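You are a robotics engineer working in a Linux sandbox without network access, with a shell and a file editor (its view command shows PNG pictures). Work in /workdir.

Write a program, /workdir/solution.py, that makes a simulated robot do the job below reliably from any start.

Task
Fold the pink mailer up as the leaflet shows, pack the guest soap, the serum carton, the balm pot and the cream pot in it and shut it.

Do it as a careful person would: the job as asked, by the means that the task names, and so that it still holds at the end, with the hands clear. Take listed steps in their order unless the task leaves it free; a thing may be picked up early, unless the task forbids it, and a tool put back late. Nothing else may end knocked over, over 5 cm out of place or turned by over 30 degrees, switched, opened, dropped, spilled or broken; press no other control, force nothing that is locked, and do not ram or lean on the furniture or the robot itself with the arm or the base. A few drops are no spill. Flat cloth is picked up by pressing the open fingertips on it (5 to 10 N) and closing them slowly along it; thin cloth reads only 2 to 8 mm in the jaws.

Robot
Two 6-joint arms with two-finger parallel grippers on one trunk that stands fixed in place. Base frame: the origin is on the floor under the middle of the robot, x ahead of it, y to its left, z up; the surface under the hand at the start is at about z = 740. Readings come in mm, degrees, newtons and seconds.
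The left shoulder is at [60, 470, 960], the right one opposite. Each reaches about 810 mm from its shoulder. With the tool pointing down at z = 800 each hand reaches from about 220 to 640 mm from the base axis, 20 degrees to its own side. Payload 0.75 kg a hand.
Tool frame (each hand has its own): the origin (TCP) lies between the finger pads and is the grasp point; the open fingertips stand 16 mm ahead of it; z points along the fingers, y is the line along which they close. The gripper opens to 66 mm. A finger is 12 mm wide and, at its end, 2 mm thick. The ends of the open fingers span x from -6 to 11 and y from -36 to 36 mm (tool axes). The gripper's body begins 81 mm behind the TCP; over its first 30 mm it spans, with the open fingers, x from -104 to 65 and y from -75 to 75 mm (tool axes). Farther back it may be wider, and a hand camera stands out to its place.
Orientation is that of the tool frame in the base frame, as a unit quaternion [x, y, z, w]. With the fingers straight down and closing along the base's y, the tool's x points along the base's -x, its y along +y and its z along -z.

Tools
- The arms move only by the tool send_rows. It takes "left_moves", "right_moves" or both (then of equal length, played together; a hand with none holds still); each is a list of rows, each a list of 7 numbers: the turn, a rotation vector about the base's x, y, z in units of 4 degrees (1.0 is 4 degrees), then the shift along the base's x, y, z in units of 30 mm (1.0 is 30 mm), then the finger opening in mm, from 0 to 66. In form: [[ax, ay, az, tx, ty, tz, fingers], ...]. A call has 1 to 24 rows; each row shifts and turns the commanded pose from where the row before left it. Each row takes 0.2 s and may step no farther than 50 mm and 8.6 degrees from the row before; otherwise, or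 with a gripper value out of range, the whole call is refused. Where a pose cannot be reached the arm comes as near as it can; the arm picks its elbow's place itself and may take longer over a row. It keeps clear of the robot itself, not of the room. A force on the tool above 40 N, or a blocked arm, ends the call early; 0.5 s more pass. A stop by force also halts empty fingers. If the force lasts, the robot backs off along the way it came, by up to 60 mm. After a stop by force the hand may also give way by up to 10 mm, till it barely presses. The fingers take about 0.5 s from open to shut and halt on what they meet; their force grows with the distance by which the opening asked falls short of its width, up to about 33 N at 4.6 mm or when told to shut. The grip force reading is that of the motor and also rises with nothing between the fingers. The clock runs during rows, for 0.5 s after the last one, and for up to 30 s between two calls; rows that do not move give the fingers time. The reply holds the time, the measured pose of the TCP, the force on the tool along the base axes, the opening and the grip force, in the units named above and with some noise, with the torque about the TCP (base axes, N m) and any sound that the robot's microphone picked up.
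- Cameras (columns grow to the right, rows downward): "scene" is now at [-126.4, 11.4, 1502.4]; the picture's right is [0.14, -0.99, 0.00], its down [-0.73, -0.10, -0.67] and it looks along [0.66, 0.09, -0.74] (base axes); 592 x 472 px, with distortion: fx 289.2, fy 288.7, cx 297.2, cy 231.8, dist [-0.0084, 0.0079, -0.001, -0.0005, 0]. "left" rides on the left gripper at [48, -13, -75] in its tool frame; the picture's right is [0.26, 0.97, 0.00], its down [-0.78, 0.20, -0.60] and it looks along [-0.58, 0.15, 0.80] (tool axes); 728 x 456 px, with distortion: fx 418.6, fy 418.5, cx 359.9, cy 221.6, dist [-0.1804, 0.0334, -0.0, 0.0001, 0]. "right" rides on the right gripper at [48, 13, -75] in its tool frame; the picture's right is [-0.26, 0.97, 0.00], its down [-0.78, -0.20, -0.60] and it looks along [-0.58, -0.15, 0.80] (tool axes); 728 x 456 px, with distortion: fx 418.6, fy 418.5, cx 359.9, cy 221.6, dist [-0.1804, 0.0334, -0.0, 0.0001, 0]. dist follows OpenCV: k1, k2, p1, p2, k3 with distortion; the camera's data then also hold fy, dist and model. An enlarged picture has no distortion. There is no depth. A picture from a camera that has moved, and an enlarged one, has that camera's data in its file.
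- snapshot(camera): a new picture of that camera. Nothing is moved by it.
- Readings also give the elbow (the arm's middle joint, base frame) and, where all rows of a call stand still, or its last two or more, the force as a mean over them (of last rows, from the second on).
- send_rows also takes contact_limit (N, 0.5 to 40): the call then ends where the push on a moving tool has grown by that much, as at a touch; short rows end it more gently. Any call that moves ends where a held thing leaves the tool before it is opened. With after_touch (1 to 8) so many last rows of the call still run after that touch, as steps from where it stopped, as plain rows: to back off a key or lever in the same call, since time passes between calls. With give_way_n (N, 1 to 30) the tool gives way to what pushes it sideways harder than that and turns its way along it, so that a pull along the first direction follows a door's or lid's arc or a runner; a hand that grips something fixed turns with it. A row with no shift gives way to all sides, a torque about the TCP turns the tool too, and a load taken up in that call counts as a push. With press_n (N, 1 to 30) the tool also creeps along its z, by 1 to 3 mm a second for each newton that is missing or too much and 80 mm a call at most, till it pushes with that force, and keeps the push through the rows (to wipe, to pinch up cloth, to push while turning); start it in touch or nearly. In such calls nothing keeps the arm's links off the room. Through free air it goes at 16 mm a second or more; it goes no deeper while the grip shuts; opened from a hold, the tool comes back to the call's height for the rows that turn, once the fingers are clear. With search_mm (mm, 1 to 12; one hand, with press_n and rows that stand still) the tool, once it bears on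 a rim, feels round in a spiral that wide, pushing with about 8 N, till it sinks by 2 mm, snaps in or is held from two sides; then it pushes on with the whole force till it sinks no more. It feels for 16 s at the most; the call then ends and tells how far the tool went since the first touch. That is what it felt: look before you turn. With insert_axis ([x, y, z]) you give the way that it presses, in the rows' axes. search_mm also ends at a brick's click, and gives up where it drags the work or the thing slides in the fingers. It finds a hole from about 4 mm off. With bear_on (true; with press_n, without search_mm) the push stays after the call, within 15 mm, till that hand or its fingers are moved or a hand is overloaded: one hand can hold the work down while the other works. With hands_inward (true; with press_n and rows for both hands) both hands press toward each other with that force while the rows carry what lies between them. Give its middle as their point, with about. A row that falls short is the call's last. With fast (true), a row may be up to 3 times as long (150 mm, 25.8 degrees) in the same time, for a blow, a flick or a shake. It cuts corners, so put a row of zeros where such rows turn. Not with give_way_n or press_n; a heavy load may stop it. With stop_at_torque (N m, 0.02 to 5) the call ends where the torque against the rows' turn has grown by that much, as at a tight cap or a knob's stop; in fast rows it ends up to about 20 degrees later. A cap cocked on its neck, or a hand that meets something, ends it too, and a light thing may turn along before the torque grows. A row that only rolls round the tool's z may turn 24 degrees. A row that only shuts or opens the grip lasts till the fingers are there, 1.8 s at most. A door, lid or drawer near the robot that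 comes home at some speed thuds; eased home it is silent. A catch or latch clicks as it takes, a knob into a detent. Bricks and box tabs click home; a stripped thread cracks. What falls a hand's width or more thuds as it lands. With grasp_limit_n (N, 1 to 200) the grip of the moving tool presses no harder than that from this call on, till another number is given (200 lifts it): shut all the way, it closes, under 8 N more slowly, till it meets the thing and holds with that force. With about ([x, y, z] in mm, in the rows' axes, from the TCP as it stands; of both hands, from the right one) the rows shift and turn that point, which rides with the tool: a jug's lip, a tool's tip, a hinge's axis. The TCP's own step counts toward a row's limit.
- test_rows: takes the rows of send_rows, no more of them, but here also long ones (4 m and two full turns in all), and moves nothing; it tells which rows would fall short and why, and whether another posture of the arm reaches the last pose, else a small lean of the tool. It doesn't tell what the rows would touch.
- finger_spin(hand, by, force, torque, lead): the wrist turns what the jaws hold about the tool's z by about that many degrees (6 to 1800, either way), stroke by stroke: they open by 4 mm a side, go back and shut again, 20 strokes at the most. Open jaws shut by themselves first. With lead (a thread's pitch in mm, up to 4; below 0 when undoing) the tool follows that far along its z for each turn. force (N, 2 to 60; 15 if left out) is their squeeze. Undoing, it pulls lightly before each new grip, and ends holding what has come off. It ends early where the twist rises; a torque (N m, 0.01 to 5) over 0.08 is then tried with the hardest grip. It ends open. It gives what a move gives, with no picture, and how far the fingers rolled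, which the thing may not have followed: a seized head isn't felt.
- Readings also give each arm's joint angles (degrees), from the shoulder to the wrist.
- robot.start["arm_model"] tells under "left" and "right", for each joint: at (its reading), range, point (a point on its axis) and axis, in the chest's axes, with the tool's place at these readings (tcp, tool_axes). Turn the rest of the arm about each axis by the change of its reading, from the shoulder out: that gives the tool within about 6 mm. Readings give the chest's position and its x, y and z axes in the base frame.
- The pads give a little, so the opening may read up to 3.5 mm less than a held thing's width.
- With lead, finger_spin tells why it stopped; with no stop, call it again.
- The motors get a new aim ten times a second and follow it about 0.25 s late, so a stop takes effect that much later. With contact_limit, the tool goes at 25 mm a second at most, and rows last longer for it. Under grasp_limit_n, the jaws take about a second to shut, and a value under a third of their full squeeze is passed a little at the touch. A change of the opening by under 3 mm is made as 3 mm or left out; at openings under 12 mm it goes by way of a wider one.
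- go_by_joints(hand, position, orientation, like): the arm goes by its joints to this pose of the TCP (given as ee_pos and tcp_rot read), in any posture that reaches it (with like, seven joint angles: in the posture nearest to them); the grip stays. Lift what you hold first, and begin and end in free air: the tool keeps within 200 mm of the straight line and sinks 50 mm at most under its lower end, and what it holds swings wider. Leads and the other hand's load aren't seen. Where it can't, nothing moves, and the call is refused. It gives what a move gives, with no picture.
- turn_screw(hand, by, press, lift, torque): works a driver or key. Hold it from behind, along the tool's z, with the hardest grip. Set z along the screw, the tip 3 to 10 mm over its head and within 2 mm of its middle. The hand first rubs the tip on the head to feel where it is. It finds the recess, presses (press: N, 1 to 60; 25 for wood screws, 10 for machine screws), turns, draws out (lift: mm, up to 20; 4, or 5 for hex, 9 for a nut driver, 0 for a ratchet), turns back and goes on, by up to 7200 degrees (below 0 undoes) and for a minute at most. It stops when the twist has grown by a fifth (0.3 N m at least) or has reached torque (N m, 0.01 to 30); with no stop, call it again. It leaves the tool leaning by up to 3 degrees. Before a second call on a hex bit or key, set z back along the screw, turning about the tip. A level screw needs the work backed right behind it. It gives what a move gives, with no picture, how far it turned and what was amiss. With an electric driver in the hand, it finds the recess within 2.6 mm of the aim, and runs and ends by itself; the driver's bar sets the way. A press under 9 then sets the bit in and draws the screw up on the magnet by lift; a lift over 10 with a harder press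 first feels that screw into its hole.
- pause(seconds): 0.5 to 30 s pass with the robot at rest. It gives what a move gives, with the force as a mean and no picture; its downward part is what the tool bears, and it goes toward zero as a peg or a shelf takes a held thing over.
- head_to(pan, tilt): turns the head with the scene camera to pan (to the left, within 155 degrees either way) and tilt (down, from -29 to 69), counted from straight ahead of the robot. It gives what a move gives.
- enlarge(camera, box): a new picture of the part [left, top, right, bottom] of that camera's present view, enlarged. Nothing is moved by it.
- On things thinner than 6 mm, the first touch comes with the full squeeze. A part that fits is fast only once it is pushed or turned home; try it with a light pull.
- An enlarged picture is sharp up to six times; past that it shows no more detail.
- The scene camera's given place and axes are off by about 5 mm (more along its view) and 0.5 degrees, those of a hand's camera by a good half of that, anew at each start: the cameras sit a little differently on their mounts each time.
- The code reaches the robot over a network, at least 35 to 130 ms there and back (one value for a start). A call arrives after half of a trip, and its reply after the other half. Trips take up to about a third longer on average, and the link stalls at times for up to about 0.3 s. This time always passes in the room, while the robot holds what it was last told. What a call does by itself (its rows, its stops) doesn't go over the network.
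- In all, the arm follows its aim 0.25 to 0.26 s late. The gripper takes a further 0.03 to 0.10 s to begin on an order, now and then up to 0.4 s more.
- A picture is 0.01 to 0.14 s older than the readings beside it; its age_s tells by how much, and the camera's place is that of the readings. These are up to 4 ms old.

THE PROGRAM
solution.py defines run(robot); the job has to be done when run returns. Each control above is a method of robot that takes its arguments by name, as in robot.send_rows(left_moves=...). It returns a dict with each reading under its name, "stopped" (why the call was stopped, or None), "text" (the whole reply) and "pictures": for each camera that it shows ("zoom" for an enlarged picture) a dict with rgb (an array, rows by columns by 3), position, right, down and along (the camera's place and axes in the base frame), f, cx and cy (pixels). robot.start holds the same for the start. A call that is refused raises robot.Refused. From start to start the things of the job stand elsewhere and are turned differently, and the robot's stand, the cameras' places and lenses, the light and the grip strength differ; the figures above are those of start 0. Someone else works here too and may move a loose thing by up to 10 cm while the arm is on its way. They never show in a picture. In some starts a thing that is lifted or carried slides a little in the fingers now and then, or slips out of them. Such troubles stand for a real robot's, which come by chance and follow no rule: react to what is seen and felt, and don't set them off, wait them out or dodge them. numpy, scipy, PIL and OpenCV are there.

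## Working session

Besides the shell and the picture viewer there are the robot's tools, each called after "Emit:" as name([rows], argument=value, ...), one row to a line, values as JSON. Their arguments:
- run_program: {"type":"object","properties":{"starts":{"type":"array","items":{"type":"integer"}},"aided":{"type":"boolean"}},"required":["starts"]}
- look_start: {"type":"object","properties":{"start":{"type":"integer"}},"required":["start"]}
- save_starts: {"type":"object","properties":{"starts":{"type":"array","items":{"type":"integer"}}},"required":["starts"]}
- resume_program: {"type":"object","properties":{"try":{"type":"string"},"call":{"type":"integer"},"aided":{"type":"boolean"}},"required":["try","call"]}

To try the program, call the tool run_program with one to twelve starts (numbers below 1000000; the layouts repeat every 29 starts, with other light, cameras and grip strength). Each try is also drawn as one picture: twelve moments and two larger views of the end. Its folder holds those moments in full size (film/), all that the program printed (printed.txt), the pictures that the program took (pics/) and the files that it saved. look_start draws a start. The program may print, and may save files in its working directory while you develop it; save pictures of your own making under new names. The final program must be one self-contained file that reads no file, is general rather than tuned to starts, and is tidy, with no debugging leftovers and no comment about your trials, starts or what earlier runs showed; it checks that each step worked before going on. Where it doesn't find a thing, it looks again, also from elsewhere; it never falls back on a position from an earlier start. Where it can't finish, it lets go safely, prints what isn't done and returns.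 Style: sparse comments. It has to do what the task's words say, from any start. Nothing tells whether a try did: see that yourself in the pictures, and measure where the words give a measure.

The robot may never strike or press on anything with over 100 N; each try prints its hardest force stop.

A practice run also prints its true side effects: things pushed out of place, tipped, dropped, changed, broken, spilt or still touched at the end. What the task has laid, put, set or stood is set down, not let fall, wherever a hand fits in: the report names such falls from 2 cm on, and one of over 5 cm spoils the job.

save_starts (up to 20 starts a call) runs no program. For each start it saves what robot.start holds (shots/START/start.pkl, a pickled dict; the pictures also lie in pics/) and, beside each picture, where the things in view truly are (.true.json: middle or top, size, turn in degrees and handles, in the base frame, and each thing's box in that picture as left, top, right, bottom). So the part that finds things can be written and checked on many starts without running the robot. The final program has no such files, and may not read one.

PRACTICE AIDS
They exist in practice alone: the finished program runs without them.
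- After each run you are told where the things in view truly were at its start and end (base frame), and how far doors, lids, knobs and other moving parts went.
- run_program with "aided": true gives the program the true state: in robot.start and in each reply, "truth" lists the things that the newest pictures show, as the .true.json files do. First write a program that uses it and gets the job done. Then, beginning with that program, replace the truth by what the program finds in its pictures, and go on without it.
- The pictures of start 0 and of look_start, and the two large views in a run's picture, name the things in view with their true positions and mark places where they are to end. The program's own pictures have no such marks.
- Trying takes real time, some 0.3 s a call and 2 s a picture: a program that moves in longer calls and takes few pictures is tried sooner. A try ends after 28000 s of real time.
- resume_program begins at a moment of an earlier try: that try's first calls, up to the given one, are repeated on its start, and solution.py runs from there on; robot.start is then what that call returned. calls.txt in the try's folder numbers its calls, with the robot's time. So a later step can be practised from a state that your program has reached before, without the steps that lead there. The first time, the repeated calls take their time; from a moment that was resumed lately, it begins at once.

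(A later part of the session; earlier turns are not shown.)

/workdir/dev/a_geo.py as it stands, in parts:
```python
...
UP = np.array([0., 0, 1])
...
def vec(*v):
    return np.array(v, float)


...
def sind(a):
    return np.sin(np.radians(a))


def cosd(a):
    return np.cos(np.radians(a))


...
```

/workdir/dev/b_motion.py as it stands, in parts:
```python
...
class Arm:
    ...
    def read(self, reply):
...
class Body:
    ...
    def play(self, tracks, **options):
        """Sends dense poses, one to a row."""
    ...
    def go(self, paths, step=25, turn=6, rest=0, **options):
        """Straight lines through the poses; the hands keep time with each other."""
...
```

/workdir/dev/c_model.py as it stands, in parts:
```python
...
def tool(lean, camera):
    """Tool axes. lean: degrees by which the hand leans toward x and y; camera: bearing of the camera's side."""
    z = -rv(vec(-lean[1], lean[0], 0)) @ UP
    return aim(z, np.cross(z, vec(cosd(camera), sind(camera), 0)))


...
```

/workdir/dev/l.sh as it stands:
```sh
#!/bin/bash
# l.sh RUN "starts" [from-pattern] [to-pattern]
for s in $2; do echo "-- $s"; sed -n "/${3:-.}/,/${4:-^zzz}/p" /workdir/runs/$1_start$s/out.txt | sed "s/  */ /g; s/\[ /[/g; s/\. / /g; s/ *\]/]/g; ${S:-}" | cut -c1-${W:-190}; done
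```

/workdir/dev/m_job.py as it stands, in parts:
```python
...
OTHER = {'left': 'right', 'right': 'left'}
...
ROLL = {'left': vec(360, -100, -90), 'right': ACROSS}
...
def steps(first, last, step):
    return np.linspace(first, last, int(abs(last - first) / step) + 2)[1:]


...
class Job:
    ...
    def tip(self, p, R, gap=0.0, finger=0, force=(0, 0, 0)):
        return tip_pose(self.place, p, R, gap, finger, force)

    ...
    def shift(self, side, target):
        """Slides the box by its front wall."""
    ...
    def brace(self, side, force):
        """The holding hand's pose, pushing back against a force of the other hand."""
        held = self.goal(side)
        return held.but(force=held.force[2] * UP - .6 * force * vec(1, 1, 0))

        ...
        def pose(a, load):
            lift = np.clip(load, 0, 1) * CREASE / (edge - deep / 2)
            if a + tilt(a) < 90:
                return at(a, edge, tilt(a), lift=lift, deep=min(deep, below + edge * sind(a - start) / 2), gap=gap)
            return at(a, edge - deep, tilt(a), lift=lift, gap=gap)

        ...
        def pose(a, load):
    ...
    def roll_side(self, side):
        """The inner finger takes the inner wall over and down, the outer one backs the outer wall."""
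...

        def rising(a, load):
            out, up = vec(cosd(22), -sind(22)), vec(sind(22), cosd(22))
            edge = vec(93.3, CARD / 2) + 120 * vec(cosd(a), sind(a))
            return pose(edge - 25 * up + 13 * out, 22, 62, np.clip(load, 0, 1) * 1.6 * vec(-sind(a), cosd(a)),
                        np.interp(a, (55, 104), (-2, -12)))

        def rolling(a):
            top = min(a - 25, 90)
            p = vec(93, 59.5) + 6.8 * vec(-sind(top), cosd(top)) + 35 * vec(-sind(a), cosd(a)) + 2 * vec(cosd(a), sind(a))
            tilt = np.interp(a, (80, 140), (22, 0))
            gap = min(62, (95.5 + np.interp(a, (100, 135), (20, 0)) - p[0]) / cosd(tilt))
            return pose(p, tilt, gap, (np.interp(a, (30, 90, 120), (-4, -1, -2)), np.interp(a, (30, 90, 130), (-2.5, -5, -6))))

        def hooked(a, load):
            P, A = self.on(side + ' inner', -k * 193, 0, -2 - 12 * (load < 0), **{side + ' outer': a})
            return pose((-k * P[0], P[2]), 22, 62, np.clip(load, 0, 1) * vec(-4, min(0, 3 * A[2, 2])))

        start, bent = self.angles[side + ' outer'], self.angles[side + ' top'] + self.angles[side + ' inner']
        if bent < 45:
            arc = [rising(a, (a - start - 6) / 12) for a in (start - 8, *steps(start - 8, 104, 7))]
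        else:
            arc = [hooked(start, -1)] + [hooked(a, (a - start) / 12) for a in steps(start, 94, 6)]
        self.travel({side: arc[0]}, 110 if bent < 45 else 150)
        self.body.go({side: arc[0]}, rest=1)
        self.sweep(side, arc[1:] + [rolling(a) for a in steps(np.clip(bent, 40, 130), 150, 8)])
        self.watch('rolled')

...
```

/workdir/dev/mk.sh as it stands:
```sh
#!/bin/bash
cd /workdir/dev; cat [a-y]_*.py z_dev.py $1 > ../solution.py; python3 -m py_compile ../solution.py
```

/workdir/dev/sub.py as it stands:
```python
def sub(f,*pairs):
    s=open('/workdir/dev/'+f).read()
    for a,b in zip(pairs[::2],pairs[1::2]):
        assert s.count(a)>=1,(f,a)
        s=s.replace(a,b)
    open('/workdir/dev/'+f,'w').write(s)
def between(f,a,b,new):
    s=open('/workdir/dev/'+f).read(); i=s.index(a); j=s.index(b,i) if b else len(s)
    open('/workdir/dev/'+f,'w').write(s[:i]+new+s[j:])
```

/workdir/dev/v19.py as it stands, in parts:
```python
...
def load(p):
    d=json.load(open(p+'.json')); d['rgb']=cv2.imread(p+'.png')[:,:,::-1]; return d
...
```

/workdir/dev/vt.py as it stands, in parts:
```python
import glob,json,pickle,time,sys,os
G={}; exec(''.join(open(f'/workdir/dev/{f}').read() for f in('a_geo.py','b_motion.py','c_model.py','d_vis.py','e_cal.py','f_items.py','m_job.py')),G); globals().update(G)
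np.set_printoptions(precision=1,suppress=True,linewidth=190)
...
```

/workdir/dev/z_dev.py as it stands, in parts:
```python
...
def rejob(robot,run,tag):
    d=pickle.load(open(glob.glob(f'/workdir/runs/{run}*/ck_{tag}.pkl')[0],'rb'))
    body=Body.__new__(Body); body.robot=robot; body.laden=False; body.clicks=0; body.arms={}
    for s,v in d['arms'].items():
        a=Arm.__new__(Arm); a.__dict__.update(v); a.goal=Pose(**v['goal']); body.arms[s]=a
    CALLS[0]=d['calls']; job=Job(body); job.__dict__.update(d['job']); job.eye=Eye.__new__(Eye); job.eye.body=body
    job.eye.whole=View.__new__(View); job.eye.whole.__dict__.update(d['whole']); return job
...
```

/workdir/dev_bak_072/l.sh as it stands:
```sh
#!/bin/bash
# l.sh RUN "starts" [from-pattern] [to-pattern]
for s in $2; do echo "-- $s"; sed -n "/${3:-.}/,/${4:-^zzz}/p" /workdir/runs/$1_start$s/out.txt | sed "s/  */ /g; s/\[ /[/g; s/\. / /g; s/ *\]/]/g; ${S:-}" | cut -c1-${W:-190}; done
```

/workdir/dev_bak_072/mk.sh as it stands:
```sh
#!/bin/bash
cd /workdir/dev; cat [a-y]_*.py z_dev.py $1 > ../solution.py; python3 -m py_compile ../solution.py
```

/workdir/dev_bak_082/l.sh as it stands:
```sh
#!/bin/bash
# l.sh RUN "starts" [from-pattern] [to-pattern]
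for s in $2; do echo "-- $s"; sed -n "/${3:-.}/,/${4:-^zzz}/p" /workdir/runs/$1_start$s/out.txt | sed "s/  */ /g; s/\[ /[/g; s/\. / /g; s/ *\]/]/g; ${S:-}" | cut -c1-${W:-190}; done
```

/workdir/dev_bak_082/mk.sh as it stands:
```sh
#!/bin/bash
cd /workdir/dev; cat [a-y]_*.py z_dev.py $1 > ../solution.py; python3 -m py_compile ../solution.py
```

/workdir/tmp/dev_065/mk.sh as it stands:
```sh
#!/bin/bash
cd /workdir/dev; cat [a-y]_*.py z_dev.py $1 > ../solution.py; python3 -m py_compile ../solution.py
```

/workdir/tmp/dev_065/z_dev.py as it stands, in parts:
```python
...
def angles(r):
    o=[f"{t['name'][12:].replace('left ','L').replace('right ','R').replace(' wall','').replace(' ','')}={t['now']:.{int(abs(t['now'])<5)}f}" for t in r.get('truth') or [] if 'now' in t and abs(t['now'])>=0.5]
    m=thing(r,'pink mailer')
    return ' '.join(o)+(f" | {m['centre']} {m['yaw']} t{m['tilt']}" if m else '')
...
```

View /workdir/tmp/m.png

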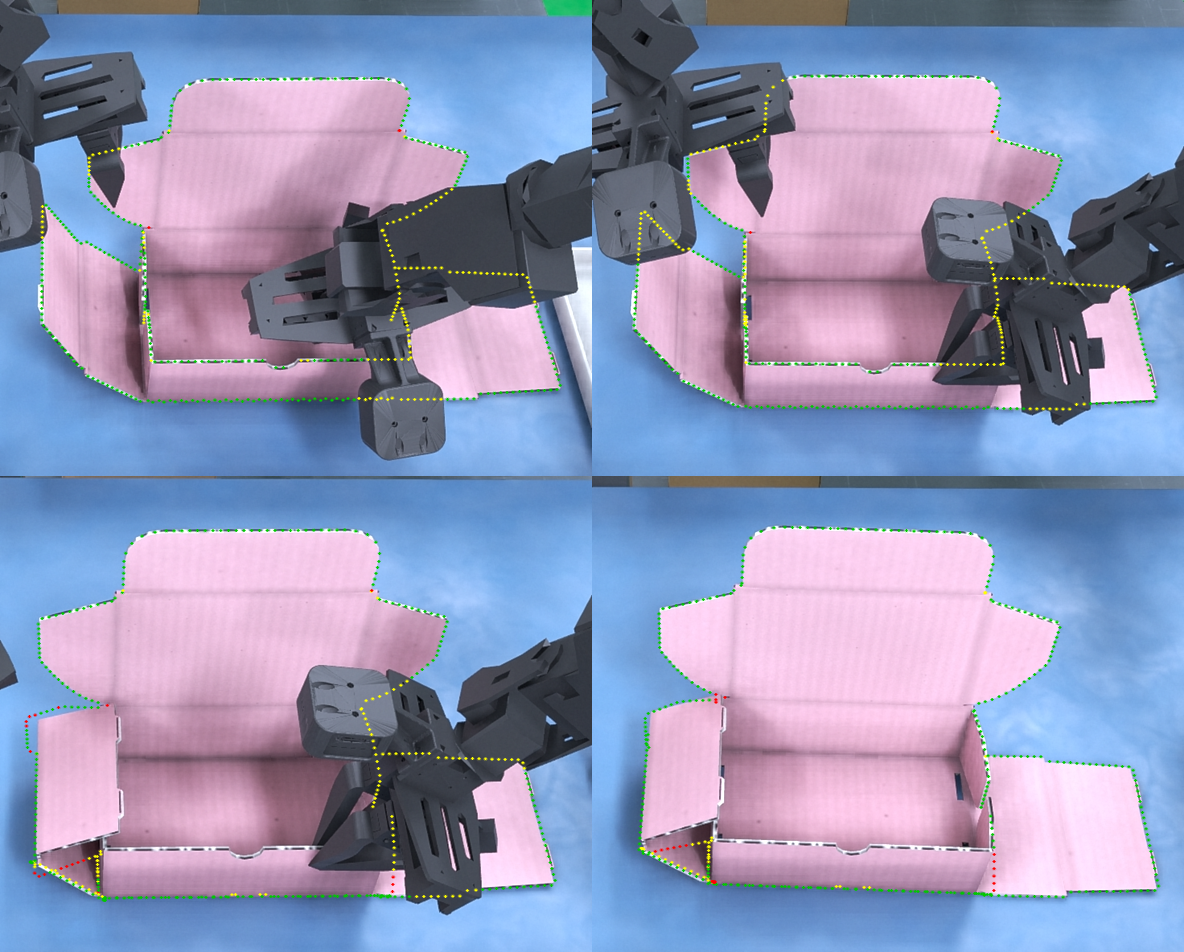

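```bash
cd /workdir/runs; for d in 08[17]_*; do echo "$d $(grep -E 'inner=.*r:m|inner=.*l:m|rolled|lock_side (shut|rocked)|heard' $d/out.txt | grep -v carry | head -18 | sed -E 's/.*heard.*(click.*click).*/CC/; s/.*heard.*click.*/C/; s/.*expect.* ([LR]top=[^ ]*) ([LR]inner=[^ ]*).*/\1 \2 |/; s/.*expect.*([LR]inner=[^ ]*).*/\1/; s/ *(roll_side|lock_side) ([a-z]*) l:m.*g([0-9]+) r:m.*g([0-9]+)/\2:\3,\4/' | tr '\n' ' ' | sed -E 's/~[0-9]+//g; s/inner/i/g; s/rolled/ro/g; s/rocked/rk/g;s/shut/s/g; s/,2 / /g; s/:2,/:/g' | cut -c1-200)"; done
```

```text
081_start11 Li=11/9 Ltop=0/5 Li=16/11 | 248 confirm [ 361 -136  -90] e[-4.8  0.2 -0.4] 290-2 Ltop=0/5 Li=16/11 r:m[ 0  1 -1]F[0 0 9]g2 250 shift [ 362 -104  -91] e[-4.6  0.2 -0.2] 269-2 Ltop=0/4 Li=16/11 r:m[ 2  
081_start12 Li=11/9 Li=15/11 259 confirm [ 358 -137  -90] e[ 0.2 -3.4 -0.6] 290-4 Ltop=0/4 Li=15/11 r:m[0 0 0]F[-2  0 10]g2 261 shift [ 360 -105  -91] e[ 1.  -3.4 -0.6] 259-2 Ltop=0/4 Li=15/10 r:m[4 1 0]F[ 3 -3 1
081_start13 Li=6/3 Li=7/3 Ltop=0/9 Li=13/5 | 275 confirm [ 359 -146  -91] e[-6.7 -2.8 -0.1] 277-4 Ltop=0/9 Li=14/5 r:m[-1  2  0]F[ 1  1 13]g2 277 shift [ 358 -107  -91] e[-6.7 -2.7 -0. ] 276-2 Ltop=0/9 Li=14/5 r:
081_start14 Li=8/4 Ltop=0/11 Li=16/6 | 261 confirm [ 365 -135  -92] e[4.8 0.3 0.2] 287-4 Ltop=0/10 Li=17/6 r:m[2 2 0]F[-1  1 10]g2 263 shift [ 361 -108  -92] e[5.  0.1 0.4] 272-5 Ltop=0/10 Li=16/6 r:m[ 7  2 -1]F[
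081_start15 Li=9/6 Ltop=0/6 Li=15/8 | 254 confirm [ 353 -136  -92] e[-5.3 -0.3 -0.1] 290-3 Ltop=0/6 Li=15/8 r:m[-1 -3  2]F[ 1 -1 12]g3 256 shift [ 362 -105  -91] e[-5.4 -0.9 -0.1] 267-2 Ltop=0/6 Li=14/8 r:m[3 0 1
081_start16 Li=13/10 Li=16/12 259 confirm [ 360 -143  -91] e[-0.8 -0.9  0.1] 279-3 Li=16/12 r:m[-1  1  1]F[-2  1  8]g2 261 shift [ 360 -105  -91] e[-1.2 -1.1  0.1] 275-2 Li=16/12 r:m[2 2 0]F[ 4 -1 12]g2 ro:28 s:8
081_start17 Li=2/0 Li=5/1 Li=6/2 Ltop=0/10 Li=14/4 | 292 confirm [ 359 -140  -90] e[ 5.1  3.9 -0.2] 294-3 Ltop=0/10 Li=14/4 r:m[0 1 0]F[ 0  2 10]g2 294 shift [ 361 -106  -91] e[ 5.3  3.7 -0.1] 271-5 Ltop=0/9 Li=1
081_start18 Li=12/13 Li=17/15 ro:28 s:8 CC rk:12 Ltop=88/89 Li=90 | Ri=5/2 Ri=7/3 Ri=14/5 318 confirm [ 406   -1 -105] e[2.7 3.2 0.4] 235-13 Rtop=0/10 Ri=15/5 l:m[1 3 0]F[ 0  1 11]g2 320 shift [ 403    1 -104] e[
081_start5 Li=8/4 Ltop=0/9 Li=15/6 | 242 confirm [ 359 -137  -92] e[ 2.3  1.5 -0.2] 293-4 Ltop=0/9 Li=15/6 r:m[ 0 -1 -1]F[-4  2  8]g2 244 shift [ 361 -107  -92] e[ 2.8  1.3 -0. ] 284-5 Ltop=0/9 Li=15/6 r:m[ 5  0
081_start9 Li=11/8 Ltop=0/5 Li=16/11 | 242 confirm [ 357 -138  -90] e[-1.3 -0.2  0.1] 291-4 Ltop=0/5 Li=16/10 r:m[-1  1  0]F[0 0 9]g2 244 shift [ 361 -104  -91] e[-1.7 -0.3  0.3] 271-4 Ltop=0/5 Li=16/10 r:m[2 3 
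087_start1002 Li=7/4 Li=8/4 Ltop=0/10 Li=15/6 | 273 confirm [ 359 -133  -92] e[-1.8 -0.8  0.2] 284-3 Ltop=0/10 Li=15/6 r:m[ 2 -1  0]F[ 1 -1 10]g2 275 shift [ 360 -103  -90] e[-1.8 -0.8  0.3] 268-3 Ltop=0/10 Li=15/6
087_start1009 Li=12/9 Ltop=0/4 Li=15/11 | 263 confirm [ 354 -137  -90] e[0.6 2.8 0.4] 294-3 Ltop=0/4 Li=16/11 r:m[-2  1  1]F[1 1 9]g2 265 shift [ 361 -106  -91] e[0.2 2.8 0.4] 272-2 Ltop=0/4 Li=15/11 r:m[3 2 0]F[ 5
087_start1014 Li=6/2 Li=7/3 Li=8/3 Ltop=0/10 Li=14/4 | 280 confirm [ 357 -143  -91] e[1.6 1.5 0.2] 271-3 Ltop=0/10 Li=14/4 r:m[1 1 0]F[-1  1  7]g2 282 shift [ 362 -103  -91] e[1.3 2.1 0.6] 265-2 Ltop=0/10 Li=15/4 r
087_start1019 Li=17/17 Li=20/18 ro:28 s:8 rk:11 Ltop=142/31 Li=92/78 | 302 shift [ 358 -101  -90] e[ 5.4 -2.4 -0.4] 268-20 fr=60/91 Ltop=142/31 Li=92/78 r:m[ 1 -1 -1]F[ 2 -1 11]g2 
087_start1023 Li=8/1 Li=13/3 284 confirm [ 359 -147  -92] e[-2.6 -4.7 -0.5] 288-3 Ltop=0/11 Li=13/3 r:m[ 0 -2  0]F[-1  1  8]g2 286 shift [ 360 -105  -91] e[-2.1 -4.8 -0.3] 266-2 Ltop=0/10 Li=13/3 r:m[ 4 -2  0]F[ 5 
087_start1034 Li=11/9 Ltop=0/5 Li=17/11 | 244 confirm [ 358 -137  -90] e[ 0.8  2.  -0.1] 293-3 Ltop=0/5 Li=17/11 r:m[ 1 -1 -1]F[-1  0 11]g2 246 shift [ 360 -105  -90] e[0.9 2.1 0. ] 271-3 Ltop=0/5 Li=17/11 r:m[ 5  
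087_start1036 Li=13/10 Li=16/12 247 confirm [ 361 -139  -89] e[4.7 0.9 0.4] 295-3 Li=16/12 r:m[ 0  2 -1]F[-1  1  8]g2 249 shift [ 360 -104  -91] e[4.5 0.7 0.5] 266-2 Li=16/11 r:m[ 3  2 -1]F[ 4  0 10]g2 ro:27 s:8 CC
087_start1039 Li=11/8 Li=15/10 250 confirm [ 359 -139  -91] e[1.1 3.  0.5] 283-3 Ltop=0/4 Li=15/10 r:m[0 1 0]F[ 2  0 10]g2 252 shift [ 359 -105  -91] e[0.8 3.1 0.5] 270-2 Li=14/10 r:m[ 4  0 -1]F[ 2 -1 11]g2 ro:29 s
087_start1040 Li=8/4 Li=15/6 256 confirm [ 362 -134  -91] e[6.7 5.8 0.5] 289-2 Ltop=0/9 Li=15/6 r:m[1 1 0]F[-2  1  8]g2 258 shift [ 360 -106  -92] e[6.9 5.9 0.8] 279-2 Ltop=0/8 Li=15/6 r:m[4 1 0]F[ 3 -1 11]g2 ro:27
087_start1066 Li=4/2 Li=5/2 Ltop=0/9 Li=13/4 | 275 confirm [ 360 -137  -93] e[-0.6 -0.8 -0.2] 283-2 Ltop=0/9 Li=13/4 r:m[ 0  0 -1]F[0 1 8]g2 277 shift [ 360 -105  -92] e[-0.7 -0.9 -0.1] 274-2 Ltop=0/9 Li=13/4 r:m[ 
087_start1071 Li=11/8 Li=15/10 252 confirm [ 357 -138  -90] e[ 3.7 -1.9 -0.3] 290-5 Ltop=0/5 Li=15/10 r:m[ 0  2 -1]F[-1  0 10]g2 254 shift [ 361 -104  -91] e[ 3.7 -1.9 -0.1] 262-4 Ltop=0/5 Li=15/10 r:m[ 3  2 -1]F[1
```

```bash
cd /workdir/dev; cat > t1.py <<'E'
import glob,pickle,re,sys
for d in sorted(sum((glob.glob(f'/workdir/runs/{r}_*') for r in sys.argv[1:]),[])):
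    L=open(d+'/out.txt').read().split('\n'); out=[]
    for side,tag in(('left','L'),('right','R')):
        o=[]
        for l in L:
            m=re.match(r'(\d+) expect',l)
            if m and tag+'inner=' in l and tag+'outer=' in l:
                T=pickle.load(open(f'{d}/v/{int(m[1]):03d}.pkl','rb'))['truth']
                o.append('/'.join(f"{T[side+' '+p]:.0f}" if side+' '+p in T else '?' for p in('top','inner')))
        out.append(' '.join(o))
    print(d[-9:],' | '.join(out))
E
python3 t1.py 081 087
```

```text
1_start11 2/9 5/11 86/? | ?/15 ?/16 88/?
1_start12 2/9 ?/11 87/? | ?/16 ?/18 87/?
1_start13 2/3 3/3 9/5 88/? | ?/14 ?/16 ?/?
1_start14 3/4 11/6 89/? | ?/1 ?/? ?/4 82/?
1_start15 2/6 6/8 86/? | ?/5 ?/7 87/?
1_start16 2/10 4/12 88/? | ?/14 ?/16 86/?
1_start17 ?/0 ?/1 3/2 10/4 82/? | ?/2 ?/2 ?/3 ?/5 88/?
1_start18 -1/13 ?/15 89/? | ?/2 ?/3 ?/5 88/?
81_start5 3/4 9/6 88/? | ?/4 ?/6 85/?
81_start9 2/8 5/11 88/? | ?/15 ?/17 85/?
start1002 3/4 3/4 10/6 88/? | ?/10 ?/12 87/?
start1009 2/9 4/11 89/? | ?/10 ?/12 88/?
start1014 2/2 3/3 2/3 10/4 88/? | ?/2 ?/2 ?/? ?/3 ?/5 ?/?
start1019 -1/17 1/18 31/78 | 
start1023 ?/1 ?/3 88/? | ?/13 ?/14 85/?
start1034 2/9 5/11 88/? | ?/8 ?/10 86/?
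start1036 2/10 4/12 88/? | ?/13 ?/15 88/?
start1039 2/8 ?/10 87/? | ?/12 ?/15 88/?
start1040 3/4 ?/6 87/? | ?/10 ?/13 86/?
start1066 2/2 2/2 9/4 87/? | ?/1 ?/1 ?/2 ?/3 87/?
start1071 2/8 ?/10 88/? | ?/14 ?/16 85/?
```

```bash
cd /workdir/dev; cat > e40.py <<'E'
def run(robot):
    job=rejob(robot,'087_start1019','left_raised'); job.fit=1; WATCH.extend(['all'])
    side='left'; k=1; body=job.body; self=job
    job.site=ROLL[side]; job.shift('right',job.site)
    _sw=job.sweep
    def sw(side,arc,firm=0):
        n=len(arc)
        for a,b in((0,n-14),(n-14,n-11),(n-11,n-8),(n-8,n-5),(n-5,n-2),(n-2,n)):
            _sw(side,arc[a:b]); job.watch('a%d'%b)
    job.sweep=sw
    job.roll_side(side)
    def astride(depth, rock, gap, width, down=0):
        way, across = vec(-k * sind(rock), 0, -cosd(rock)), vec(k * cosd(rock), 0, -sind(rock))
        return self.tip(vec(-k * 95.2, 0, 59.5) + depth * way + width / 2 * across, tool((k * rock, -12), 90), gap, force=-down * UP)
    body.go({side: [astride(51, 0, 31, 31, 3), astride(51, 0, 31, 10, 2)], OTHER[side]: self.brace(OTHER[side], 0 * UP)}, step=4, rest=1)
    job.watch('astride')
    body.play({side: [astride(51, 0, 0, 10, 2)] * 6}); job.watch('shut')
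    for angles,down in(((4,8,12),8),((12,),16),((16,20),16),((20,),22),((24,28),22)):
        body.go({side: [astride(50, a, 0, (9 + 50 * sind(a)) / cosd(a), down) for a in angles]}, turn=2, rest=1); job.watch('rock%d_%d'%(angles[-1],down))
        if body.clicks>=2: break
E
./mk.sh e40.py
```

```text
(no output)
```

Emit:
resume_program(try="087_start1019", call=272, aided=true)

```text
start 1019: the program ran to its end; ended at 549 s after 40 calls; force stops 0; side effects: gift box is still touched; gift box front is still touched; gift box left side is still touched; gift box left inner is still touched; picture: runs/088_start1019/film.png
truly, at the start (base frame, mm): pink mailer middle [333.0, -46.0, 741.0], turned -89.0 degrees; guest soap middle [359.0, 366.0, 758.0], turned 179.0 degrees; pink mailer inside top [337.0, -46.0, 743.0], turned -89.0 degrees; serum carton middle [263.0, 277.0, 759.0], turned 170.0 degrees; balm pot middle [266.0, 373.0, 757.0], turned -175.0 degrees; cream pot middle [353.0, 270.0, 759.0], turned 163.0 degrees; pink mailer left front ear middle [248.0, 68.0, 741.0], turned to -0.0 degrees (shut 90.0, open 0.0); pink mailer left outer wall middle [332.0, 77.0, 741.0], turned to -0.0 degrees (shut 90.0, open 0.0); pink mailer front wall middle [248.0, -47.0, 741.0], turned to 0.0 degrees (shut 90.0, open 0.0); pink mailer left wall top middle [331.0, 109.0, 741.0], turned to 0.0 degrees (shut 90.0, open 0.0); pink mailer left inner wall middle [331.0, 141.0, 741.0], turned to 0.0 degrees (shut 90.0, open 0.0); pink mailer left back ear middle [416.0, 70.0, 741.0], turned to 0.0 degrees (shut 90.0, open 0.0); pink mailer back wall middle [419.0, -45.0, 741.0], turned to -0.0 degrees (shut 90.0, open 0.0); pink mailer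 right front ear middle [251.0, -161.0, 741.0], turned to -0.0 degrees (shut 90.0, open 0.0); pink mailer right outer wall middle [335.0, -168.0, 741.0], turned to -0.0 degrees (shut 90.0, open 0.0); pink mailer left lid wing middle [502.0, 60.0, 741.0], turned to 0.0 degrees (shut 90.0, open 0.0)
truly, at the end (base frame, mm): pink mailer middle [355.0, -100.0, 743.0], turned -91.0 degrees; guest soap middle [359.0, 366.0, 758.0], turned 179.0 degrees; pink mailer inside top [359.0, -100.0, 744.0], turned -91.0 degrees; serum carton middle [263.0, 277.0, 759.0], turned 170.0 degrees; balm pot middle [266.0, 373.0, 757.0], turned -175.0 degrees; cream pot middle [353.0, 270.0, 759.0], turned 163.0 degrees; pink mailer left outer wall middle [355.0, -7.0, 772.0], turned to 90.5 degrees (shut 90.0, open 0.0); pink mailer left inner wall middle [355.0, -13.0, 775.0], turned to 117.8 degrees (shut 90.0, open 0.0); pink mailer left front ear middle [324.0, -10.0, 769.0], turned to 90.0 degrees (shut 90.0, open 0.0); pink mailer left back ear middle [388.0, -10.0, 772.0], turned to 90.0 degrees (shut 90.0, open 0.0); pink mailer left wall top middle [354.0, -10.0, 803.0], turned to 61.8 degrees (shut 90.0, open 0.0); pink mailer right front ear middle [322.0, -193.0, 769.0], turned to 82.2 degrees (shut 90.0, open 0.0); pink mailer front wall middle [298.0, -99.0, 770.0], turned to 90.8 degrees (shut 90.0, open 0.0); pink mailer right back ear middle [386.0, -194.0, 772.0], turned to 80.9 degrees (shut 90.0, open 0.0); pink mailer right outer wall middle [353.0, -222.0, 743.0], turned to 0.9 degrees (shut 90.0, open 0.0); pink mailer back wall middle [412.0, -101.0, 773.0], turned to 87.6 degrees (shut 90.0, open 0.0)
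truly, parts that move: pink mailer left front ear turns from 90 (shut) to 0 (open) degrees: -0 at the start, -71.6 to 172 on the way, 90 at the end; pink mailer left outer wall turns from 90 (shut) to 0 (open) degrees: -0 at the start, -0.1 to 90.5 on the way, 90.5 at the end; pink mailer front wall turns from 90 (shut) to 0 (open) degrees: 0 at the start, 0 to 159.1 on the way, 90.8 at the end; pink mailer left wall top turns from 90 (shut) to 0 (open) degrees: 0 at the start, -0.7 to 63.3 on the way, 61.8 at the end; pink mailer left inner wall turns from 90 (shut) to 0 (open) degrees: 0 at the start, 0 to 138.9 on the way, 117.8 at the end; pink mailer left back ear turns from 90 (shut) to 0 (open) degrees: 0 at the start, -57.5 to 171.3 on the way, 90 at the end; pink mailer back wall turns from 90 (shut) to 0 (open) degrees: -0 at the start, -0 to 157.7 on the way, 87.6 at the end; pink mailer right front ear turns from 90 (shut) to 0 (open) degrees: -0 at the start, -71.6 to 157.4 on the way, 82.2 at the end
```

```bash
cd /workdir/dev; S='s/r:m.*//' ./l.sh 088 1019; ls ../runs/088_start1019/v
```

```text
-- 1019
281 confirm [355 -139 -89] e[6 -2.4 -0.5] 281-6 
283 shift [360 -103 -91] e[6 -2.4 -0.5] 249-4 
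 287 sw a10 Linner=36 Ltop=12 Louter=90 l:m[1 0 1]F[-4 -1 1]g62 
 289 sw a13 Ltop=15 Linner=48 Louter=90 l:m[0 -1 1]F[-3 0 3]g61 
 291 sw a16 Ltop=16 Linner=78 Louter=90 l:m[-1 -1 -2]F[-3 -1 3]g61 
 293 sw a19 Ltop=15 Linner=103 Louter=90 l:m[-1 -3 -3]F[-3 0 1]g57 
 295 sw a22 Linner=125 Ltop=12 Louter=90 l:m[0 -4 -3]F[-4 -1 1]g35 
 297 sw a24 Linner=135 Ltop=11 Louter=90 l:m[0 -2 1]F[0 0 2]g28 
 298 roll_side rolled Linner=135 Ltop=11 Louter=90 l:m[0 -2 1]F[0 0 2]g28 
 300 run astride Louter=90 Linner=139 Ltop=15 l:m[5 -6 -1]F[9 2 -2]g31 
 302 run shut Louter=90 Linner=122 Ltop=57 l:m[-1 -1 -2]F[2 2 -1]g8 
 304 run rock12_8 Louter=90 Linner=118 Ltop=62 l:m[2 1 1]F[-6 -2 6]g11 
 306 run rock12_16 Louter=90 Linner=117 Ltop=62 l:m[2 1 0]F[-2 0 10]g12 
 308 run rock20_16 Louter=90 Linner=116 Ltop=63 l:m[2 0 -1]F[-3 -1 10]g18 
 310 run rock20_22 Louter=90 Linner=117 Ltop=62 l:m[1 0 -2]F[-2 2 17]g18 
 312 run rock28_22 Louter=90 Linner=118 Ltop=62 l:m[3 1 1]F[-1 -1 18]g19 
281.pkl
281_confirm.png
283.pkl
283_shift.png
287_sw_a10.png
289_sw_a13.png
291_sw_a16.png
293_sw_a19.png
295_sw_a22.png
297_sw_a24.png
298_roll_side_rolled.png
300_run_astride.png
302_run_shut.png
304_run_rock12_8.png
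306_run_rock12_16.png
308_run_rock20_16.png
310_run_rock20_22.png
312_run_rock28_22.png
```

```bash
cd /workdir/dev; grep left_raised ../runs/087_start1034/out.txt; sed -i 's/087_start1019/087_start1034/' e40.py; ./mk.sh e40.py; python3 - <<'E'
import cv2,numpy as np
d='/workdir/runs/088_start1019/v/'
ims=[cv2.imread(d+f)[100:470,0:300] for f in ('297_sw_a24.png','300_run_astride.png','302_run_shut.png','312_run_rock28_22.png')]
cv2.imwrite('/workdir/tmp/m.png',np.hstack(ims))
E
```

```text
== left_raised call 232 t 454.5
```

Emit:
resume_program(try="087_start1034", call=234, aided=true)

```text
start 1034: the program crashed; ended at 477 s after 12 calls; force stops 0; side effects: gift box front is still touched; gift box right front ear is still touched; picture: runs/089_start1034/film.png
truly, at the start (base frame, mm): pink mailer middle [359.0, -59.0, 741.0], turned -83.0 degrees; guest soap middle [423.0, 424.0, 758.0], turned -164.0 degrees; pink mailer inside top [363.0, -58.0, 743.0], turned -83.0 degrees; serum carton middle [358.0, 311.0, 759.0], turned -173.0 degrees; balm pot middle [333.0, 403.0, 757.0], turned -158.0 degrees; cream pot middle [446.0, 331.0, 759.0], turned 180.0 degrees; pink mailer left front ear middle [261.0, 45.0, 741.0], turned to -0.0 degrees (shut 90.0, open 0.0); pink mailer front wall middle [274.0, -69.0, 741.0], turned to 0.0 degrees (shut 90.0, open 0.0); pink mailer left outer wall middle [344.0, 63.0, 741.0], turned to -0.0 degrees (shut 90.0, open 0.0); pink mailer left wall top middle [340.0, 95.0, 741.0], turned to 0.0 degrees (shut 90.0, open 0.0); pink mailer left inner wall middle [337.0, 127.0, 741.0], turned to 0.0 degrees (shut 90.0, open 0.0); sample board middle [389.0, 368.0, 744.0], turned -168.0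 degrees; pink mailer left back ear middle [429.0, 65.0, 741.0], turned to 0.0 degrees (shut 90.0, open 0.0); pink mailer back wall middle [444.0, -49.0, 741.0], turned to -0.0 degrees (shut 90.0, open 0.0); pink mailer right front ear middle [289.0, -183.0, 741.0], turned to -0.0 degrees (shut 90.0, open 0.0); pink mailer right outer wall middle [373.0, -180.0, 741.0], turned to -0.0 degrees (shut 90.0, open 0.0)
truly, at the end (base frame, mm): pink mailer middle [338.0, -139.0, 742.0], turned -88.0 degrees; guest soap middle [423.0, 424.0, 758.0], turned -164.0 degrees; pink mailer inside top [342.0, -139.0, 743.0], turned -88.0 degrees; serum carton middle [358.0, 311.0, 759.0], turned -173.0 degrees; balm pot middle [333.0, 403.0, 757.0], turned -158.0 degrees; cream pot middle [446.0, 331.0, 759.0], turned 180.0 degrees; pink mailer right front ear middle [309.0, -235.0, 770.0], turned to 77.5 degrees (shut 90.0, open 0.0); pink mailer front wall middle [281.0, -140.0, 770.0], turned to 89.0 degrees (shut 90.0, open 0.0); pink mailer left lid wing middle [396.0, -34.0, 856.0], turned to -0.0 degrees (shut 90.0, open 0.0); pink mailer right outer wall middle [342.0, -261.0, 742.0], turned to 0.1 degrees (shut 90.0, open 0.0); pink mailer right back ear middle [374.0, -231.0, 770.0], turned to 82.8 degrees (shut 90.0, open 0.0); pink mailer left inner wall middle [334.0, 16.0, 811.0], turned to 11.3 degrees (shut 90.0, open 0.0); pink mailer right wall top middle [343.0, -293.0, 742.0], turned to 0.3 degrees (shut 90.0, open 0.0); pink mailer left wall top middle [334.0, -1.0, 784.0], turned to 4.9 degrees (shut 90.0, open 0.0); pink mailer back wall middle [396.0, -137.0, 771.0], turned to 87.3 degrees (shut 90.0, open 0.0); pink mailer right inner wall middle [344.0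, -325.0, 742.0], turned to -0.0 degrees (shut 90.0, open 0.0)
truly, parts that move: pink mailer left front ear turns from 90 (shut) to 0 (open) degrees: -0 at the start, -70.1 to 172 on the way, 90.1 at the end; pink mailer front wall turns from 90 (shut) to 0 (open) degrees: 0 at the start, 0 to 158.7 on the way, 89 at the end; pink mailer left outer wall turns from 90 (shut) to 0 (open) degrees: -0 at the start, -0.1 to 90.4 on the way, 43.6 at the end; pink mailer left wall top turns from 90 (shut) to 0 (open) degrees: 0 at the start, 0 to 17.5 on the way, 4.9 at the end; pink mailer left inner wall turns from 90 (shut) to 0 (open) degrees: 0 at the start, 0 to 26 on the way, 11.3 at the end; pink mailer left back ear turns from 90 (shut) to 0 (open) degrees: 0 at the start, -54.5 to 172 on the way, 89.1 at the end; pink mailer back wall turns from 90 (shut) to 0 (open) degrees: -0 at the start, -0 to 156.7 on the way, 87.3 at the end; pink mailer right front ear turns from 90 (shut) to 0 (open) degrees: -0 at the start, -70.1 to 156 on the way, 77.5 at the end
Traceback (most recent call last):
  File "solution.py", line 1965, in run
    job.site=ROLL[side]; job.shift('right',job.site)
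                         ~~~~~~~~~^^^^^^^^^^^^^^^^^^
  File "solution.py", line 1086, in shift
    self.clamp(side)
    ~~~~~~~~~~^^^^^^
  File "solution.py", line 1082, in clamp
    self.confirm()
    ~~~~~~~~~~~~^^
  File "solution.py", line 973, in confirm
    raise Stopped('the mailer has moved')
<run_path>.Stopped: the mailer has moved
```

Emit:
resume_program(try="087_start1034", call=232, aided=true)

```text
start 1034: the program ran to its end; ended at 494 s after 33 calls; force stops 0; side effects: gift box front is still touched; gift box left side is still touched; gift box left inner is still touched; picture: runs/090_start1034/film.png
truly, at the start (base frame, mm): pink mailer middle [359.0, -59.0, 741.0], turned -83.0 degrees; guest soap middle [423.0, 424.0, 758.0], turned -164.0 degrees; pink mailer inside top [363.0, -58.0, 743.0], turned -83.0 degrees; serum carton middle [358.0, 311.0, 759.0], turned -173.0 degrees; balm pot middle [333.0, 403.0, 757.0], turned -158.0 degrees; cream pot middle [446.0, 331.0, 759.0], turned 180.0 degrees; pink mailer left front ear middle [261.0, 45.0, 741.0], turned to -0.0 degrees (shut 90.0, open 0.0); pink mailer front wall middle [274.0, -69.0, 741.0], turned to 0.0 degrees (shut 90.0, open 0.0); pink mailer left outer wall middle [344.0, 63.0, 741.0], turned to -0.0 degrees (shut 90.0, open 0.0); pink mailer left wall top middle [340.0, 95.0, 741.0], turned to 0.0 degrees (shut 90.0, open 0.0); pink mailer left inner wall middle [337.0, 127.0, 741.0], turned to 0.0 degrees (shut 90.0, open 0.0); sample board middle [389.0, 368.0, 744.0], turned -168.0 degrees; pink mailer left back ear middle [429.0, 65.0, 741.0], turned to 0.0 degrees (shut 90.0, open 0.0); pink mailer back wall middle [444.0, -49.0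, 741.0], turned to -0.0 degrees (shut 90.0, open 0.0); pink mailer right front ear middle [289.0, -183.0, 741.0], turned to -0.0 degrees (shut 90.0, open 0.0); pink mailer right outer wall middle [373.0, -180.0, 741.0], turned to -0.0 degrees (shut 90.0, open 0.0)
truly, at the end (base frame, mm): pink mailer middle [361.0, -104.0, 742.0], turned -91.0 degrees; guest soap middle [423.0, 424.0, 758.0], turned -164.0 degrees; pink mailer inside top [365.0, -105.0, 744.0], turned -91.0 degrees; serum carton middle [358.0, 311.0, 759.0], turned -173.0 degrees; balm pot middle [333.0, 403.0, 757.0], turned -158.0 degrees; cream pot middle [446.0, 331.0, 759.0], turned 180.0 degrees; pink mailer left outer wall middle [363.0, -12.0, 772.0], turned to 90.5 degrees (shut 90.0, open 0.0); pink mailer left inner wall middle [362.0, -18.0, 773.0], turned to 98.9 degrees (shut 90.0, open 0.0); pink mailer left wall top middle [363.0, -16.0, 801.0], turned to 81.6 degrees (shut 90.0, open 0.0); pink mailer right front ear middle [327.0, -198.0, 769.0], turned to 79.9 degrees (shut 90.0, open 0.0); pink mailer front wall middle [304.0, -103.0, 771.0], turned to 90.2 degrees (shut 90.0, open 0.0); pink mailer right back ear middle [392.0, -198.0, 771.0], turned to 82.8 degrees (shut 90.0, open 0.0); pink mailer right outer wall middle [358.0, -227.0, 741.0], turned to 0.4 degrees (shut 90.0, open 0.0); pink mailer back wall middle [419.0, -106.0, 771.0], turned to 86.1 degrees (shut 90.0, open 0.0); pink mailer left lid wing middle [426.0, -3.0, 856.0], turned to -0.0 degrees (shut 90.0, open 0.0); pink mailer lid middle [424.0, -106.0, 855.0], turned to 0.7 degrees (shut 90.0, open 0.0)
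truly, parts that move: pink mailer left front ear turns from 90 (shut) to 0 (open) degrees: -0 at the start, -70.1 to 172 on the way, 89.9 at the end; pink mailer front wall turns from 90 (shut) to 0 (open) degrees: 0 at the start, 0 to 158.7 on the way, 90.2 at the end; pink mailer left outer wall turns from 90 (shut) to 0 (open) degrees: -0 at the start, -0.1 to 90.5 on the way, 90.5 at the end; pink mailer left wall top turns from 90 (shut) to 0 (open) degrees: 0 at the start, 0 to 99 on the way, 81.6 at the end; pink mailer left inner wall turns from 90 (shut) to 0 (open) degrees: 0 at the start, 0 to 110.5 on the way, 98.9 at the end; pink mailer left back ear turns from 90 (shut) to 0 (open) degrees: 0 at the start, -54.5 to 172 on the way, 90 at the end; pink mailer back wall turns from 90 (shut) to 0 (open) degrees: -0 at the start, -0 to 156.7 on the way, 86.1 at the end; pink mailer right front ear turns from 90 (shut) to 0 (open) degrees: -0 at the start, -70.1 to 156 on the way, 79.9 at the end
```

```bash
cd /workdir/dev; S='s/r:m.*//' ./l.sh 090 1034
```

```text
-- 1034
242 confirm [360 -137 -89] e[0.9 1.8 0.1] 295-4 Ltop=0/5 Linner=17/11 
244 shift [361 -104 -91] e[0.9 1.7 0.1] 271-4 Ltop=0/5 Linner=17/11 
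 248 sw a10 Ltop=19 Linner=26 Louter=90 l:m[-1 1 0]F[-6 -2 0]g62 
 250 sw a13 Ltop=34 Linner=28 Louter=90 l:m[-1 1 0]F[-3 0 3]g62 
 252 sw a16 Ltop=60 Linner=28 Louter=90 l:m[-1 0 -1]F[-1 0 3]g62 
 254 sw a19 Ltop=87 Linner=26 Louter=90 l:m[-1 -1 -3]F[-2 -1 2]g58 
 256 sw a22 Ltop=98 Linner=33 Louter=88 l:m[0 -3 -1]F[-4 -1 5]g37 
 258 sw a24 Ltop=99 Linner=46 Louter=90 l:m[1 -2 2]F[0 1 5]g27 
 259 roll_side rolled Ltop=99 Linner=46 Louter=90 l:m[1 -2 2]F[0 1 5]g27 
 261 run astride Linner=63 Louter=89 Ltop=98 l:m[5 -4 0]F[8 2 -2]g31 
 263 run shut Louter=90 Linner=110 Ltop=70 l:m[0 1 2]F[2 1 2]g8 
264 >> heard: click, click
 265 run rock12_8 Louter=90 Linner=99 Ltop=82 l:m[3 0 2]F[-6 -3 6]g12 
```

```bash
cd /workdir/dev; python3 - <<'E'
from sub import *
sub('m_job.py',"""            top = min(a - 25, 90)
            p = vec(93, 59.5) + 6.8 * vec(-sind(top), cosd(top)) + 35 * vec(-sind(a), cosd(a)) + 2 * vec(cosd(a), sind(a))
""","""            top, r = min(a - 25, 90), np.interp(a, (75, 110), (17, 35))  # near the top at first, so that its crease yields
            p = vec(93, 59.5) + 6.8 * vec(-sind(top), cosd(top)) + r * vec(-sind(a), cosd(a)) + 2 * vec(cosd(a), sind(a))
""","(np.interp(a, (30, 90, 120), (-4, -1, -2)), np.interp(a, (30, 90, 130), (-2.5, -5, -6)))","(np.interp(a, (40, 95, 120), (-7, -2, -2)), np.interp(a, (30, 80, 130), (-4, -6.5, -6)))")
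E
sed -i 's/087_start1034/087_start1019/' e40.py; ./mk.sh e40.py
```

```text
(no output)
```

Emit:
resume_program(try="087_start1019", call=272, aided=true)

```text
start 1019: the program crashed; ended at 547 s after 37 calls; force stops 0; side effects: gift box is still touched; gift box front is still touched; gift box left side is still touched; gift box left inner is still touched; picture: runs/091_start1019/film.png
truly, at the start (base frame, mm): pink mailer middle [333.0, -46.0, 741.0], turned -89.0 degrees; guest soap middle [359.0, 366.0, 758.0], turned 179.0 degrees; pink mailer inside top [337.0, -46.0, 743.0], turned -89.0 degrees; serum carton middle [263.0, 277.0, 759.0], turned 170.0 degrees; balm pot middle [266.0, 373.0, 757.0], turned -175.0 degrees; cream pot middle [353.0, 270.0, 759.0], turned 163.0 degrees; pink mailer left front ear middle [248.0, 68.0, 741.0], turned to -0.0 degrees (shut 90.0, open 0.0); pink mailer left outer wall middle [332.0, 77.0, 741.0], turned to -0.0 degrees (shut 90.0, open 0.0); pink mailer front wall middle [248.0, -47.0, 741.0], turned to 0.0 degrees (shut 90.0, open 0.0); pink mailer left wall top middle [331.0, 109.0, 741.0], turned to 0.0 degrees (shut 90.0, open 0.0); pink mailer left inner wall middle [331.0, 141.0, 741.0], turned to 0.0 degrees (shut 90.0, open 0.0); pink mailer left back ear middle [416.0, 70.0, 741.0], turned to 0.0 degrees (shut 90.0, open 0.0); pink mailer back wall middle [419.0, -45.0, 741.0], turned to -0.0 degrees (shut 90.0, open 0.0); pink mailer right front ear middle [251.0, -161.0, 741.0], turned to -0.0 degrees (shut 90.0, open 0.0); pink mailer right outer wall middle [335.0, -168.0, 741.0], turned to -0.0 degrees (shut 90.0, open 0.0); pink mailer left lid wing middle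 [502.0, 60.0, 741.0], turned to 0.0 degrees (shut 90.0, open 0.0)
truly, at the end (base frame, mm): pink mailer middle [355.0, -100.0, 742.0], turned -91.0 degrees; pink mailer inside top [359.0, -100.0, 743.0], turned -91.0 degrees; serum carton middle [263.0, 277.0, 759.0], turned 170.0 degrees; balm pot middle [266.0, 373.0, 757.0], turned -175.0 degrees; pink mailer left outer wall middle [356.0, -7.0, 771.0], turned to 90.5 degrees (shut 90.0, open 0.0); pink mailer left inner wall middle [356.0, -13.0, 775.0], turned to 120.7 degrees (shut 90.0, open 0.0); pink mailer left front ear middle [325.0, -10.0, 769.0], turned to 90.0 degrees (shut 90.0, open 0.0); pink mailer left back ear middle [389.0, -11.0, 771.0], turned to 90.0 degrees (shut 90.0, open 0.0); pink mailer left wall top middle [356.0, -11.0, 802.0], turned to 58.7 degrees (shut 90.0, open 0.0); pink mailer right front ear middle [323.0, -193.0, 769.0], turned to 82.2 degrees (shut 90.0, open 0.0); pink mailer front wall middle [299.0, -100.0, 770.0], turned to 91.1 degrees (shut 90.0, open 0.0); pink mailer right back ear middle [387.0, -194.0, 770.0], turned to 80.9 degrees (shut 90.0, open 0.0); pink mailer right outer wall middle [354.0, -223.0, 742.0], turned to 0.9 degrees (shut 90.0, open 0.0); pink mailer back wall middle [413.0, -101.0, 771.0], turned to 87.8 degrees (shut 90.0, open 0.0); pink mailer left lid wing middle [417.0, 2.0, 856.0], turned to -0.1 degrees (shut 90.0, open 0.0); pink mailer right wall top middle [354.0, -255.0, 742.0], turned to 0.3 degrees (shut 90.0, open 0.0)
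truly, parts that move: pink mailer left front ear turns from 90 (shut) to 0 (open) degrees: -0 at the start, -0 to 90.1 on the way, 90 at the end; pink mailer left outer wall turns from 90 (shut) to 0 (open) degrees: -0 at the start, -0 to 90.6 on the way, 90.5 at the end; pink mailer front wall turns from 90 (shut) to 0 (open) degrees: 0 at the start, 0 to 91.2 on the way, 91.1 at the end; pink mailer left wall top turns from 90 (shut) to 0 (open) degrees: 0 at the start, 0 to 58.8 on the way, 58.7 at the end; pink mailer left inner wall turns from 90 (shut) to 0 (open) degrees: 0 at the start, 0 to 137.5 on the way, 120.7 at the end; pink mailer left back ear turns from 90 (shut) to 0 (open) degrees: 0 at the start, 0 to 90.1 on the way, 90 at the end; pink mailer back wall turns from 90 (shut) to 0 (open) degrees: -0 at the start, -0 to 89.7 on the way, 87.8 at the end; pink mailer right front ear turns from 90 (shut) to 0 (open) degrees: -0 at the start, -0 to 82.3 on the way, 82.2 at the end
Traceback (most recent call last):
  File "solution.py", line 1980, in run
    body.go({side: [astride(50, a, 0, (9 + 50 * sind(a)) / cosd(a), down) for a in angles]}, turn=2, rest=1); job.watch('rock%d_%d'%(angles[-1],down))
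    ~~~~~~~^^^^^^^^^^^^^^^^^^^^^^^^^^^^^^^^^^^^^^^^^^^^^^^^^^^^^^^^^^^^^^^^^^^^^^^^^^^^^^^^^^^^^^^^^^^^^^^^^
  File "solution.py", line 301, in go
    self.play({s: t + t[-1:] * rest for s, t in tracks.items()}, **options)
    ~~~~~~~~~^^^^^^^^^^^^^^^^^^^^^^^^^^^^^^^^^^^^^^^^^^^^^^^^^^^^^^^^^^^^^^
  File "solution.py", line 280, in play
    raise Stopped(trouble)
<run_path>.Stopped: left hand out of reach, approached as far as the arm can: row 2 (row 2: joint 2 at its end (1 is at the shoulder); short by 5.0 mm and 1.0 degrees)
```

```bash
cd /workdir/dev; S='s/r:m.*//' ./l.sh 091 1019
```

```text
-- 1019
281 confirm [355 -138 -89] e[5.8 -2.3 -0.4] 285-4 
283 shift [360 -103 -91] e[6 -2.2 -0.4] 248-3 
 287 sw a10 Linner=36 Ltop=12 Louter=90 l:m[2 1 1]F[-4 -2 1]g62 
 289 sw a13 Ltop=17 Linner=44 Louter=90 l:m[6 -3 5]F[-1 1 4]g44 
 291 sw a16 Ltop=22 Linner=71 Louter=90 l:m[2 -4 -1]F[-2 1 4]g55 
 293 sw a19 Ltop=21 Linner=97 Louter=90 l:m[0 -5 -3]F[-3 -2 3]g59 
 295 sw a22 Linner=122 Ltop=17 Louter=89 l:m[0 -5 -3]F[-5 -2 2]g34 
 297 sw a24 Linner=130 Ltop=16 Louter=90 l:m[1 -4 2]F[-3 -1 0]g27 
 298 roll_side rolled Linner=130 Ltop=16 Louter=90 l:m[1 -4 2]F[-3 -1 0]g27 
 300 run astride Louter=90 Linner=137 Ltop=18 l:m[5 -6 -4]F[8 1 -3]g32 
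 302 run shut Louter=91 Linner=126 Ltop=50 l:m[0 -2 -6]F[4 2 0]g11 
 304 run rock12_8 Louter=90 Linner=121 Ltop=59 l:m[2 0 1]F[-6 -2 6]g10 
 306 run rock12_16 Louter=90 Linner=121 Ltop=59 l:m[2 -1 1]F[-4 0 11]g11 
 308 run rock20_16 Louter=90 Linner=121 Ltop=59 l:m[3 2 1]F[-5 -1 13]g16 
```

```bash
cd /workdir/runs; ls 081_start12 | head -30; grep -l "on the way" 081_start12/* 2>/dev/null
```

```text
calls.txt
ck_back.pkl
ck_cal.pkl
ck_ears.pkl
ck_front.pkl
ck_left.pkl
ck_left_raised.pkl
ck_packed.pkl
ck_right.pkl
ck_right_raised.pkl
ck_shut.pkl
ck_tuck.pkl
ck_wings.pkl
film
film.png
out.txt
pics
printed.txt
solution.py
v
```

```bash
cd /workdir/dev; python3 - <<'E'
from sub import *
between('m_job.py',"        def rising(a, load):","        def hooked(a, load):","""        def rising(a, load):
            p = vec(96, np.interp(a, (45, 75), (-27, -47))) + 120 * vec(cosd(a), sind(a))
            force = np.clip(load, 0, 1) * np.interp(a, (70, 94), (1.6, 5)) * vec(-sind(a), cosd(a))
            return pose(p, 22, 32, force, np.interp(a, (55, 94), (-2, -12)))

        def rolling(a):  # close to the top at first, or only the inner crease would bend
            top, r = min(a - 28, 90), np.interp(a, (40, 118, 138), (9, 17, 35))
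            p = vec(93, 59.5) + 6.8 * vec(-sind(top), cosd(top)) + r * vec(-sind(a), cosd(a)) + 2 * vec(cosd(a), sind(a))
            tilt = np.interp(a, (80, 140), (22, 0))
            gap = min(62, (95.5 + np.interp(a, (100, 135), (20, 0)) - p[0]) / cosd(tilt))
            return pose(p, tilt, gap, (np.interp(a, (40, 55, 80, 120), (-6, -11, -6, -2)),
                                       np.interp(a, (40, 80, 118, 138), (-3, -10, -10, -6))))

""")
sub('m_job.py',"*steps(start - 8, 104, 7))]","*steps(start - 8, 94, 7))]","steps(np.clip(bent, 40, 130), 150, 8)","steps(np.clip(bent, 40, 130), 150, 6)")
sub('e40.py',"((0,n-14),(n-14,n-11),(n-11,n-8),(n-8,n-5),(n-5,n-2),(n-2,n))","((0,n-19),(n-19,n-15),(n-15,n-11),(n-11,n-6),(n-6,n-2),(n-2,n))",",((16,20),16),((20,),22),((24,28),22)","")
E
./mk.sh e40.py
```

```text
(no output)
```

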